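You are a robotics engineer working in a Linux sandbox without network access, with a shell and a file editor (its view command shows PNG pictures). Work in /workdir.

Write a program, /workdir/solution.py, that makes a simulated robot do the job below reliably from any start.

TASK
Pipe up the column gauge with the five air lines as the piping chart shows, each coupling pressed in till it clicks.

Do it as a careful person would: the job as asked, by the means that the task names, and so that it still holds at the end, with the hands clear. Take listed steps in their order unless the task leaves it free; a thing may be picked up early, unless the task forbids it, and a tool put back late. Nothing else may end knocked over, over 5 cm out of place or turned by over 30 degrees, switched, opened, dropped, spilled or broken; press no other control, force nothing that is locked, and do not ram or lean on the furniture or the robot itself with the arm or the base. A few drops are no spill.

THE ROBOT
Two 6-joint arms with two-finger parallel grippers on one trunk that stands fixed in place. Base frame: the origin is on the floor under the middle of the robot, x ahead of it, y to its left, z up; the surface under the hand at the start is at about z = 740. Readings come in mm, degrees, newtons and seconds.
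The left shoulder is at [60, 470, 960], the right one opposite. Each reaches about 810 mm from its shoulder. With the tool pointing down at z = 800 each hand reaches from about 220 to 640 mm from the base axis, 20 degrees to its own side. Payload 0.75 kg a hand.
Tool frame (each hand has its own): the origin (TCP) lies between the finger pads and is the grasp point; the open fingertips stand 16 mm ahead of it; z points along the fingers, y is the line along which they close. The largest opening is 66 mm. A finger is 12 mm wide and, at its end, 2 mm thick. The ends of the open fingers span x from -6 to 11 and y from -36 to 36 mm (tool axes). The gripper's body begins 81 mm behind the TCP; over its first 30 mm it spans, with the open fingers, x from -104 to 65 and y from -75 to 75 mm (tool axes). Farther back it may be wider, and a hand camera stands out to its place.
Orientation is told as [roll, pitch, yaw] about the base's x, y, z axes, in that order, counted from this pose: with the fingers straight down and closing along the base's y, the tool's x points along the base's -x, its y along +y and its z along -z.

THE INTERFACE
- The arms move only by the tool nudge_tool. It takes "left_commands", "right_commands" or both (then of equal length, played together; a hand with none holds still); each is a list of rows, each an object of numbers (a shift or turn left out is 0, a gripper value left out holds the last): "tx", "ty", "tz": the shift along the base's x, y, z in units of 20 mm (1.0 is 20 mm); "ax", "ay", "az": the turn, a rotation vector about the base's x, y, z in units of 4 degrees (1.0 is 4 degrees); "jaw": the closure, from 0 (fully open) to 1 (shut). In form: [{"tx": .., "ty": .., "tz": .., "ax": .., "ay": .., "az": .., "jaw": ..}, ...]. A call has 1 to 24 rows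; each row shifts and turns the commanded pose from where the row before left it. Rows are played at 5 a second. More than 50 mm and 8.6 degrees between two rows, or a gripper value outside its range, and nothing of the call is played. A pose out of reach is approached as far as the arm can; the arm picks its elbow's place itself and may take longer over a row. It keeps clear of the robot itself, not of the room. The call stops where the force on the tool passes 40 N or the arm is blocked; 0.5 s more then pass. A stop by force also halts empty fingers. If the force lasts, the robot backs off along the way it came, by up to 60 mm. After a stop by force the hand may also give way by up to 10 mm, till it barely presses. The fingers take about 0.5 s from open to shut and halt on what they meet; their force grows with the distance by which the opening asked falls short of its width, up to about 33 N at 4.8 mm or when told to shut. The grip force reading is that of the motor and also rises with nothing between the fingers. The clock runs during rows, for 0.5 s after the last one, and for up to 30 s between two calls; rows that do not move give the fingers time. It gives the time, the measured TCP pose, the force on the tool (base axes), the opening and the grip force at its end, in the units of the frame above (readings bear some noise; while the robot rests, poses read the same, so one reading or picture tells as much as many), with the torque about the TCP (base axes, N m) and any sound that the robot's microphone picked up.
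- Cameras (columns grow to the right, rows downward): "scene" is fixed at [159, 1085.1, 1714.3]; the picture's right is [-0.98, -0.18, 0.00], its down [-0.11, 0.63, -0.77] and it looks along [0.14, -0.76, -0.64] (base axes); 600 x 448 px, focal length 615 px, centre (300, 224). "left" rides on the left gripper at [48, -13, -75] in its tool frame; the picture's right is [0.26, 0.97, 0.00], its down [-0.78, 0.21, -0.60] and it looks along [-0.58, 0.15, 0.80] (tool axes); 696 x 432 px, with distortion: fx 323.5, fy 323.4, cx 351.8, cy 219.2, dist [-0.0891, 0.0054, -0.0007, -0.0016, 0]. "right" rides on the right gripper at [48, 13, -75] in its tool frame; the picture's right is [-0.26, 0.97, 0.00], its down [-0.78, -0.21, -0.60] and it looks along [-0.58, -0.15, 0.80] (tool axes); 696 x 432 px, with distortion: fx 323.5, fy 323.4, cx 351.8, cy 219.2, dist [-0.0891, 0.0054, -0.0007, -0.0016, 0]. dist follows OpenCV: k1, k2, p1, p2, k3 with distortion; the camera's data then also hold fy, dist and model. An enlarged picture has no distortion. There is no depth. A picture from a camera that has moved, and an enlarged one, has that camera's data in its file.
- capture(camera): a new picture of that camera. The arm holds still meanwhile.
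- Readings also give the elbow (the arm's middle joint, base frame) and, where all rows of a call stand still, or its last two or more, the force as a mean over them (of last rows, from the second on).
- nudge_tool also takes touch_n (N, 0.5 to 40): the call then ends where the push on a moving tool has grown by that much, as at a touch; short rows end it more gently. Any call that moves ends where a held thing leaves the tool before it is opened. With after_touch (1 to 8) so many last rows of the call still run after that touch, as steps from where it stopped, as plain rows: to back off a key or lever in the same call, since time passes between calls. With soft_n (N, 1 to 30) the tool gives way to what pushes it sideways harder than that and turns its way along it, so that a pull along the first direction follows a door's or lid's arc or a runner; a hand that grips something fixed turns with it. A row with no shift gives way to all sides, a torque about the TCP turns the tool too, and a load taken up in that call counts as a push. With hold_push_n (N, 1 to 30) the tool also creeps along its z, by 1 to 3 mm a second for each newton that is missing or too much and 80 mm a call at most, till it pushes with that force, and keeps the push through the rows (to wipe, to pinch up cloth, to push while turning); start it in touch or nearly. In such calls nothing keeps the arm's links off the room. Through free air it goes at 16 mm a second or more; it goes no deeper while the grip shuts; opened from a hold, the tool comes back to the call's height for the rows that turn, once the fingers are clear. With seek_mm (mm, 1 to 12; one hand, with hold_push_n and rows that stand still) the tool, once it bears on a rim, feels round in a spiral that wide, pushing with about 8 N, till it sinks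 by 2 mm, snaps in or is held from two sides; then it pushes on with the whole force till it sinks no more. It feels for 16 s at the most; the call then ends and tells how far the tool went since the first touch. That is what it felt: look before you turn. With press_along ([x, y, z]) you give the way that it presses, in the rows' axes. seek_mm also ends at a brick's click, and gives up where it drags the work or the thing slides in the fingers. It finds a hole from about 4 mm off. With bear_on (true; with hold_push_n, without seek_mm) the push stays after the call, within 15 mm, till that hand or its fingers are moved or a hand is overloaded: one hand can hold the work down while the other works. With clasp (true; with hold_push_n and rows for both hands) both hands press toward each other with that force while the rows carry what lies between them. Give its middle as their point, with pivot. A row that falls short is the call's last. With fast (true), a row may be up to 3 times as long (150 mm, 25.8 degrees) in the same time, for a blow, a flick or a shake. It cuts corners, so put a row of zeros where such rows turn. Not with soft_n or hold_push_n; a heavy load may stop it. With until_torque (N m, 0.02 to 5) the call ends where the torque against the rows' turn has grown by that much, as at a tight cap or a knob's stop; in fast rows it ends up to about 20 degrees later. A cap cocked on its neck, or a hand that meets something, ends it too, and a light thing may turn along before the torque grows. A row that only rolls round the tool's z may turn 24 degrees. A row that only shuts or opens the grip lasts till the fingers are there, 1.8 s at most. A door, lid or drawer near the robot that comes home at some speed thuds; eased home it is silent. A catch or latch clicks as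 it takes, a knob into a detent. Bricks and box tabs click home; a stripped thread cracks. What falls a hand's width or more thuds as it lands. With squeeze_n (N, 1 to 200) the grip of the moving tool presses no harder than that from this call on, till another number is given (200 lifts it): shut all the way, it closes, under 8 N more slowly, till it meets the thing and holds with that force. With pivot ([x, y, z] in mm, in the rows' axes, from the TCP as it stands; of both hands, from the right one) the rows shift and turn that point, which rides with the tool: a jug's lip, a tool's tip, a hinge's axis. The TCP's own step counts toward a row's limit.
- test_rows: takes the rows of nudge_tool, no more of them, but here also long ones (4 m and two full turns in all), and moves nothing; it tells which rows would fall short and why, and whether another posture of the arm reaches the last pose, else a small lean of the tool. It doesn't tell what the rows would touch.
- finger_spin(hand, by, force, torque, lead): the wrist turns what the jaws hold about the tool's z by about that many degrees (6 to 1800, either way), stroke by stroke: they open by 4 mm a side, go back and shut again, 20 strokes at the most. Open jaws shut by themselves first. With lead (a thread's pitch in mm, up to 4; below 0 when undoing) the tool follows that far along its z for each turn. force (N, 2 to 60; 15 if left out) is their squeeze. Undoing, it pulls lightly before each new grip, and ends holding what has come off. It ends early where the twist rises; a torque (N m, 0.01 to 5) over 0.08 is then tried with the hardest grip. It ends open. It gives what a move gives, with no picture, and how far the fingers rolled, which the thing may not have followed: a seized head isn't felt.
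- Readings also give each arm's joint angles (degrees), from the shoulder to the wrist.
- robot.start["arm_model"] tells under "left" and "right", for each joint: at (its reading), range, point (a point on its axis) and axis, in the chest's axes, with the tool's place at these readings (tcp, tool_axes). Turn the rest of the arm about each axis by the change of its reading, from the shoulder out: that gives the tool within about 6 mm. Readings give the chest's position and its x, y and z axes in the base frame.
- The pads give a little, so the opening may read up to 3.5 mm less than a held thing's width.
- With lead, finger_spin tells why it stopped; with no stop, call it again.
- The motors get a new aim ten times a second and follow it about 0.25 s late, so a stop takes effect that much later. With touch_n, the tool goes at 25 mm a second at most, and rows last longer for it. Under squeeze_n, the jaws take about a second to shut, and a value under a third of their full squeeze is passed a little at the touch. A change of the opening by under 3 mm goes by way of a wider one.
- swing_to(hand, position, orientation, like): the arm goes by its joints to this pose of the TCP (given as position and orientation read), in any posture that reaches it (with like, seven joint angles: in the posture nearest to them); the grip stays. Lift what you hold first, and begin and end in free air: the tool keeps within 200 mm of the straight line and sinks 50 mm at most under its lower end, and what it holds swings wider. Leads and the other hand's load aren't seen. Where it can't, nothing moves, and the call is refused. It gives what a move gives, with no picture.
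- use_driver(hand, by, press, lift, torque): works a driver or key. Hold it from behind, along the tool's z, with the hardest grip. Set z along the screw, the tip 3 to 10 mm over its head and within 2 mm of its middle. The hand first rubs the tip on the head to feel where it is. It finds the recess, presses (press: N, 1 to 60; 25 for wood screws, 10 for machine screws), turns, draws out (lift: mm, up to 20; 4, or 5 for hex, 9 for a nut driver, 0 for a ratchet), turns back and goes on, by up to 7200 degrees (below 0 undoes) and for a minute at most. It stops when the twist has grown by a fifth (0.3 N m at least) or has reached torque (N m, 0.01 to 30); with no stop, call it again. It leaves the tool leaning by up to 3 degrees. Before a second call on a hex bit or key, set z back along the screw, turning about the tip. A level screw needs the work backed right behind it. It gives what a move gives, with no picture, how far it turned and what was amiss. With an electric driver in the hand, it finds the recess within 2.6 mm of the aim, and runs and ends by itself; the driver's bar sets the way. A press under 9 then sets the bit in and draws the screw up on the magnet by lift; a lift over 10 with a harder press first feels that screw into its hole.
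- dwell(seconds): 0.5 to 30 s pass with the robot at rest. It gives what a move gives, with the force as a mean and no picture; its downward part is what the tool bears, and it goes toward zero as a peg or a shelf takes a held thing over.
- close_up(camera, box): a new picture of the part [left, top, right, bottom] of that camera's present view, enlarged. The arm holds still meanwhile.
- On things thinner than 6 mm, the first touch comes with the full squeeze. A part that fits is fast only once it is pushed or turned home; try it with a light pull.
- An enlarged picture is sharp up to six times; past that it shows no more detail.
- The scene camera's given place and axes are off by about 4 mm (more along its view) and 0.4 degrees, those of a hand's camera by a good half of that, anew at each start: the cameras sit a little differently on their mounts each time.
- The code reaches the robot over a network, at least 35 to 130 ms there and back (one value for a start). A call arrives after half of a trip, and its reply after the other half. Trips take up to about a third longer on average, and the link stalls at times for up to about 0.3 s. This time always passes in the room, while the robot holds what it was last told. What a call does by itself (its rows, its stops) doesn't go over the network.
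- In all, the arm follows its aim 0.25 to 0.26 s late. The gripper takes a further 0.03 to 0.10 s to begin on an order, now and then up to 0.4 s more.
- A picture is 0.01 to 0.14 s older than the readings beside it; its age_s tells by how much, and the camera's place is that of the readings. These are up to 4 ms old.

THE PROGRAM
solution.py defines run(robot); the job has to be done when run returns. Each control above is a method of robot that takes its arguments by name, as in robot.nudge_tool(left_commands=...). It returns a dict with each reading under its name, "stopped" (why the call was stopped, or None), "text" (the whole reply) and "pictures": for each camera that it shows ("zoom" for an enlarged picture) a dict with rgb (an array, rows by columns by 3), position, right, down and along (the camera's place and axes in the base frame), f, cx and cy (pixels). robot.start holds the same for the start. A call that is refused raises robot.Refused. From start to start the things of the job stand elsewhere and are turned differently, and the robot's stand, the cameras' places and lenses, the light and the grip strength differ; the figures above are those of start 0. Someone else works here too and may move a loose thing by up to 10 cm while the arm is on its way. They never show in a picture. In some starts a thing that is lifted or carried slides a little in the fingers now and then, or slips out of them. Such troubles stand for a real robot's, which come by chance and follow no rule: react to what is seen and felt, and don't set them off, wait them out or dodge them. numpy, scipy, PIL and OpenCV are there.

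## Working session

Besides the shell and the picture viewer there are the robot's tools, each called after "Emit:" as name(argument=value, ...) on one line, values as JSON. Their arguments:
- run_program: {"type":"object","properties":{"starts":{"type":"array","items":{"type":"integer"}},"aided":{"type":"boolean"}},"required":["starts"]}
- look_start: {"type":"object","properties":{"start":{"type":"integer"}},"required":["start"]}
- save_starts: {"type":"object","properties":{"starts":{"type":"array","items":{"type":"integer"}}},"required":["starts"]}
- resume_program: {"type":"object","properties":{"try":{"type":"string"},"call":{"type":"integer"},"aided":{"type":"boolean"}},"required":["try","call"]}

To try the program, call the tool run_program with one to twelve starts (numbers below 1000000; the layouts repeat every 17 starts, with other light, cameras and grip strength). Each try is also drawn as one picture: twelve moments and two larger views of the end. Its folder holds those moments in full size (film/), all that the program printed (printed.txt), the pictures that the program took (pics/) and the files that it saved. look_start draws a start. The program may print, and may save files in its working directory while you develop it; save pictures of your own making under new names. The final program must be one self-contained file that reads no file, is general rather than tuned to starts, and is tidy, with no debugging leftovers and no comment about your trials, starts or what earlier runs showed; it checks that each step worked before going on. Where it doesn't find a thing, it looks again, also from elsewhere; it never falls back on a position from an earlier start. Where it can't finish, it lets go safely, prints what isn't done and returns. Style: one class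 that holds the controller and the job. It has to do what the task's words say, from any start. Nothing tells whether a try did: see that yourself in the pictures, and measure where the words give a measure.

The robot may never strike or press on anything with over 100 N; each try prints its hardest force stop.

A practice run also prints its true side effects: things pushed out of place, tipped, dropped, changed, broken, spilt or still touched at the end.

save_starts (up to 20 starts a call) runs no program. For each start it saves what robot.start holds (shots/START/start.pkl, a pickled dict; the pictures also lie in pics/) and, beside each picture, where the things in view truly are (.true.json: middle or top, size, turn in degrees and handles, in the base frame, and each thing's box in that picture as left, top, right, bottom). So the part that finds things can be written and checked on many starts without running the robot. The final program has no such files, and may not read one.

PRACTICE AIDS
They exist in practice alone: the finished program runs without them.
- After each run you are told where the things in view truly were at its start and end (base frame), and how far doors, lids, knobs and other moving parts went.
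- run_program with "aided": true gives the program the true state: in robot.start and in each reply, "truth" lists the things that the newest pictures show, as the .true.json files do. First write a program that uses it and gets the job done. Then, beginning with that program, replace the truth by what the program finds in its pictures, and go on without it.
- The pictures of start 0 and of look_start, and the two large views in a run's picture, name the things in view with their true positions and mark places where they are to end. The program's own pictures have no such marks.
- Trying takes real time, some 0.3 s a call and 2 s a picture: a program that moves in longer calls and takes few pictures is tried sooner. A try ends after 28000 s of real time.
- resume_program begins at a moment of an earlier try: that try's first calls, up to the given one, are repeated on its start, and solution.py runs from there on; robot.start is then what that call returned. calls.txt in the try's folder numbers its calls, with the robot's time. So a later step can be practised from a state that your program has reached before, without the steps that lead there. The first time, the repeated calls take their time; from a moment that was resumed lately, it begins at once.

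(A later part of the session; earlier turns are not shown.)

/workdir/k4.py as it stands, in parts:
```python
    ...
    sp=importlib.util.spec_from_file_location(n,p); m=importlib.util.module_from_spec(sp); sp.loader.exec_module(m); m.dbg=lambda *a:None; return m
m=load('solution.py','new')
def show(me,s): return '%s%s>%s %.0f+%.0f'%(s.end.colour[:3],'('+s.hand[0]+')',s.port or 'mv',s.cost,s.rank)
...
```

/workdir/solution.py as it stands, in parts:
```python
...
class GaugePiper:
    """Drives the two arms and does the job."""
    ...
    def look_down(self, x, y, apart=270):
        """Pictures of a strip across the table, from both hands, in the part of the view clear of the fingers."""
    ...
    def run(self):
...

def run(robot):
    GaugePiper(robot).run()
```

View /workdir/runs/046_start411/film.png

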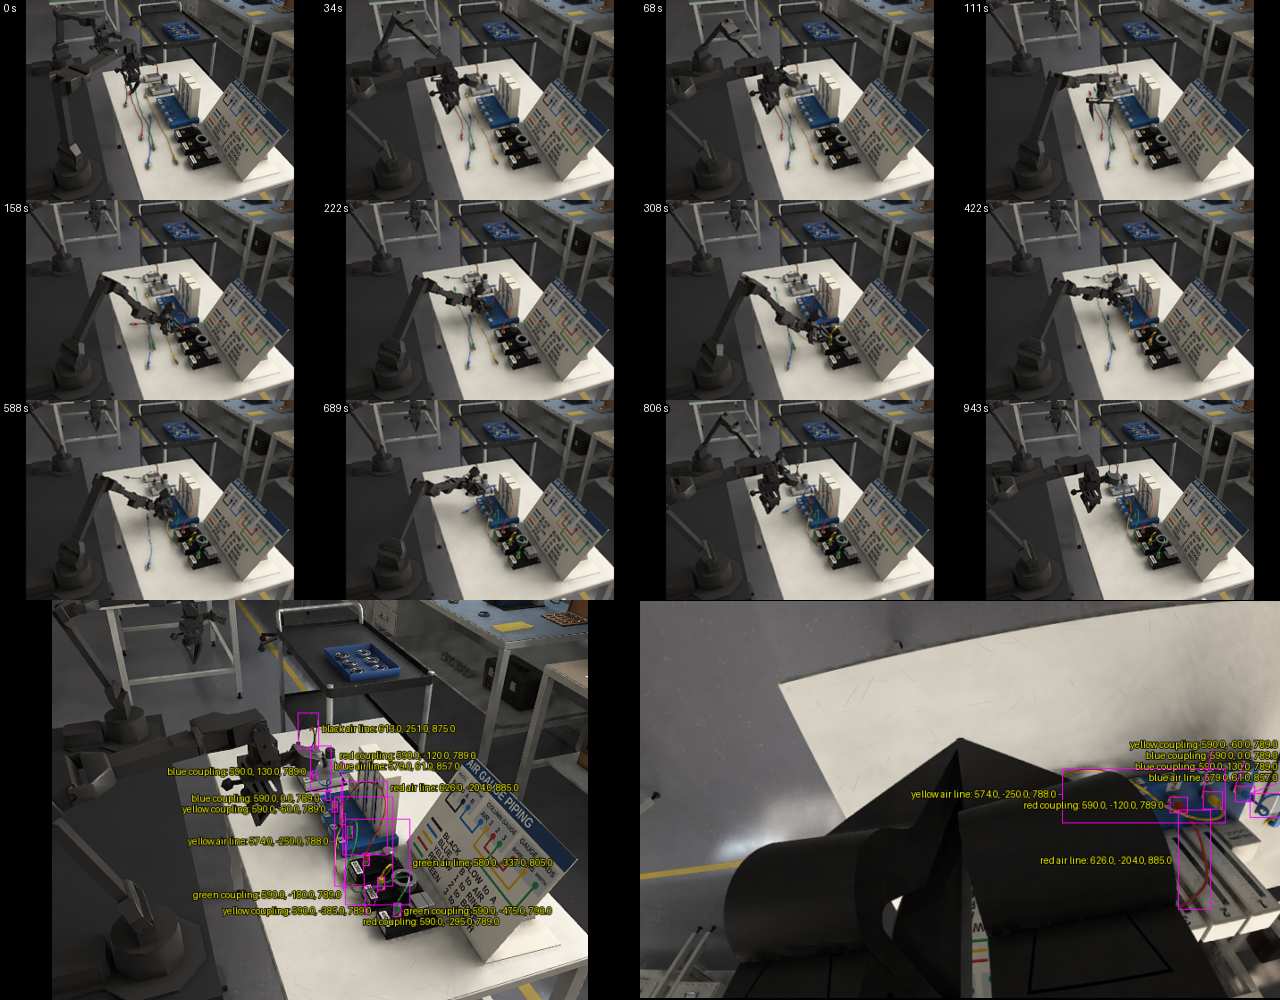

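```bash
cd /workdir && tail -2 runs/046_start411/calls.txt && python3 - <<'E'
s=open('final_v2.py').read()
i=s.index('def run(robot):')
s=s[:i]+'''def run(robot):
    r = robot.capture(camera="left")
    robot.start = {**robot.start, **r, "pictures": {"left": r["pictures"]["left"], "right": robot.capture(camera="right")["pictures"]["right"]}}
    g = GaugePiper(robot)
    for y, apart in ((30, 230), (0, 320)):
        g.look_down(590, y, apart)
        r = robot.capture(camera="left")
        for t in r.get("truth", []):
            if "black" in str(t):
                print(t)
'''
open('solution.py','w').write(s)
E
md5sum solution.py final_v2.py
```

```text
816 940.6 s nudge_tool
817 942.6 s nudge_tool
4f11a9ce3ca24660db6b4bb6c08b7953  solution.py
81bfc8b898ec857fda78bb3e70733c66  final_v2.py
```

View /workdir/runs/046_start404/film.png

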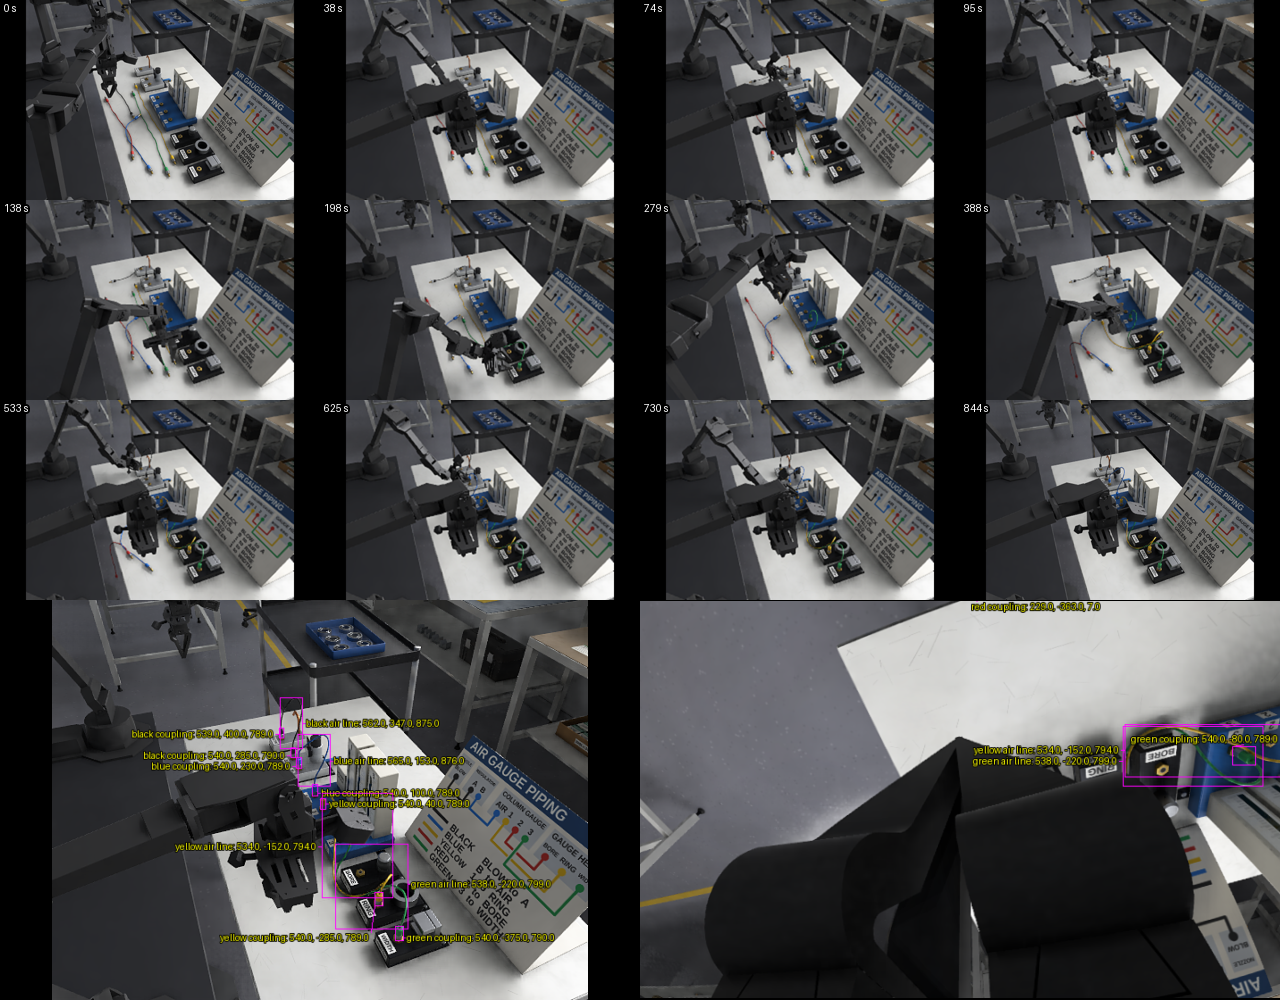

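Emit:
resume_program(try="046_start411", call=817, aided=true)

```text
start 411: the program ran to its end; ended at 949 s after 16 calls; force stops 0; side effects: none; picture: runs/047_start411/film.png
truly, at the start (base frame, mm): black air line middle [414.0, 229.0, 743.0]; black coupling middle [375.0, 62.0, 747.0], turned -16.0 degrees; blue air line middle [427.0, -252.0, 743.0]; blue coupling middle [480.0, -79.0, 747.0], turned -19.0 degrees; blue coupling middle [371.0, -425.0, 747.0], turned -26.0 degrees; yellow air line middle [509.0, -159.0, 742.0]; yellow coupling middle [517.0, 122.0, 747.0], turned -4.0 degrees; yellow coupling middle [500.0, -441.0, 747.0], turned -4.0 degrees; red air line middle [419.0, -29.0, 743.0]; red coupling middle [428.0, 182.0, 747.0], turned -2.0 degrees; red coupling middle [391.0, -237.0, 747.0], turned -16.0 degrees; green air line middle [448.0, -51.0, 743.0]; green coupling middle [468.0, 220.0, 747.0], turned -5.0 degrees; green coupling middle [430.0, -321.0, 747.0], turned -8.0 degrees
truly, at the end (base frame, mm): black air line middle [613.0, 251.0, 875.0]; black coupling middle [590.0, 300.0, 790.0], turned 42.0 degrees; black coupling middle [590.0, 185.0, 789.0], turned -173.0 degrees; blue air line middle [579.0, 61.0, 857.0]; blue coupling middle [590.0, 130.0, 789.0], turned 151.0 degrees; blue coupling middle [590.0, 0.0, 789.0], turned -169.0 degrees; yellow air line middle [574.0, -250.0, 788.0]; yellow coupling middle [590.0, -60.0, 789.0], turned -88.0 degrees; yellow coupling middle [590.0, -385.0, 789.0], turned 158.0 degrees; red air line middle [626.0, -204.0, 885.0]; red coupling middle [590.0, -120.0, 789.0], turned 32.0 degrees; red coupling middle [590.0, -295.0, 789.0], turned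 163.0 degrees; green air line middle [580.0, -337.0, 805.0]; green coupling middle [590.0, -180.0, 789.0], turned -7.0 degrees; green coupling middle [590.0, -475.0, 790.0], turned 149.0 degrees
{'name': 'black air line', 'centre': [613.0, 251.0, 875.0], 'corners': [[590.0, 300.0, 810.0], [590.0, 185.0, 809.0], [612.0, 198.0, 864.0], [619.0, 293.0, 905.0]], 'top_z': 927.0}
{'name': 'black coupling', 'centre': [590.0, 300.0, 790.0], 'size': [14.0, 14.0, 43.0], 'yaw': 42.0, 'tilt': 1, 'foot_top_z': [768.0, 811.0]}
{'name': 'black coupling', 'centre': [590.0, 185.0, 789.0], 'size': [14.0, 14.0, 43.0], 'yaw': -173.0, 'tilt': 1, 'foot_top_z': [767.0, 810.0]}
{'name': 'black air line', 'centre': [613.0, 251.0, 875.0], 'corners': [[590.0, 300.0, 810.0], [590.0, 185.0, 809.0], [612.0, 198.0, 864.0], [619.0, 293.0, 905.0]], 'top_z': 927.0}
{'name': 'black coupling', 'centre': [590.0, 300.0, 790.0], 'size': [14.0, 14.0, 43.0], 'yaw': 42.0, 'tilt': 1, 'foot_top_z': [768.0, 811.0]}
{'name': 'black coupling', 'centre': [590.0, 185.0, 789.0], 'size': [14.0, 14.0, 43.0], 'yaw': -173.0, 'tilt': 1, 'foot_top_z': [767.0, 810.0]}
```

```bash
cd /workdir && cp final_v2.py solution.py && md5sum solution.py runs/046_start412/solution.py && python3 -m py_compile solution.py && tail -3 solution.py && for d in runs/046_*; do echo "== $d"; cat $d/printed.txt; done
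```

```text
81bfc8b898ec857fda78bb3e70733c66  solution.py
81bfc8b898ec857fda78bb3e70733c66  runs/046_start412/solution.py

def run(robot):
    GaugePiper(robot).run()
== runs/046_start397
== runs/046_start398
== runs/046_start399
== runs/046_start400
== runs/046_start401
== runs/046_start403
== runs/046_start404
Not done: the red line is not in port 2 or BORE.
== runs/046_start405
What the hand held has slipped from its fingers.
What the hand held has slipped from its fingers.
== runs/046_start406
== runs/046_start407
== runs/046_start411
== runs/046_start412
```

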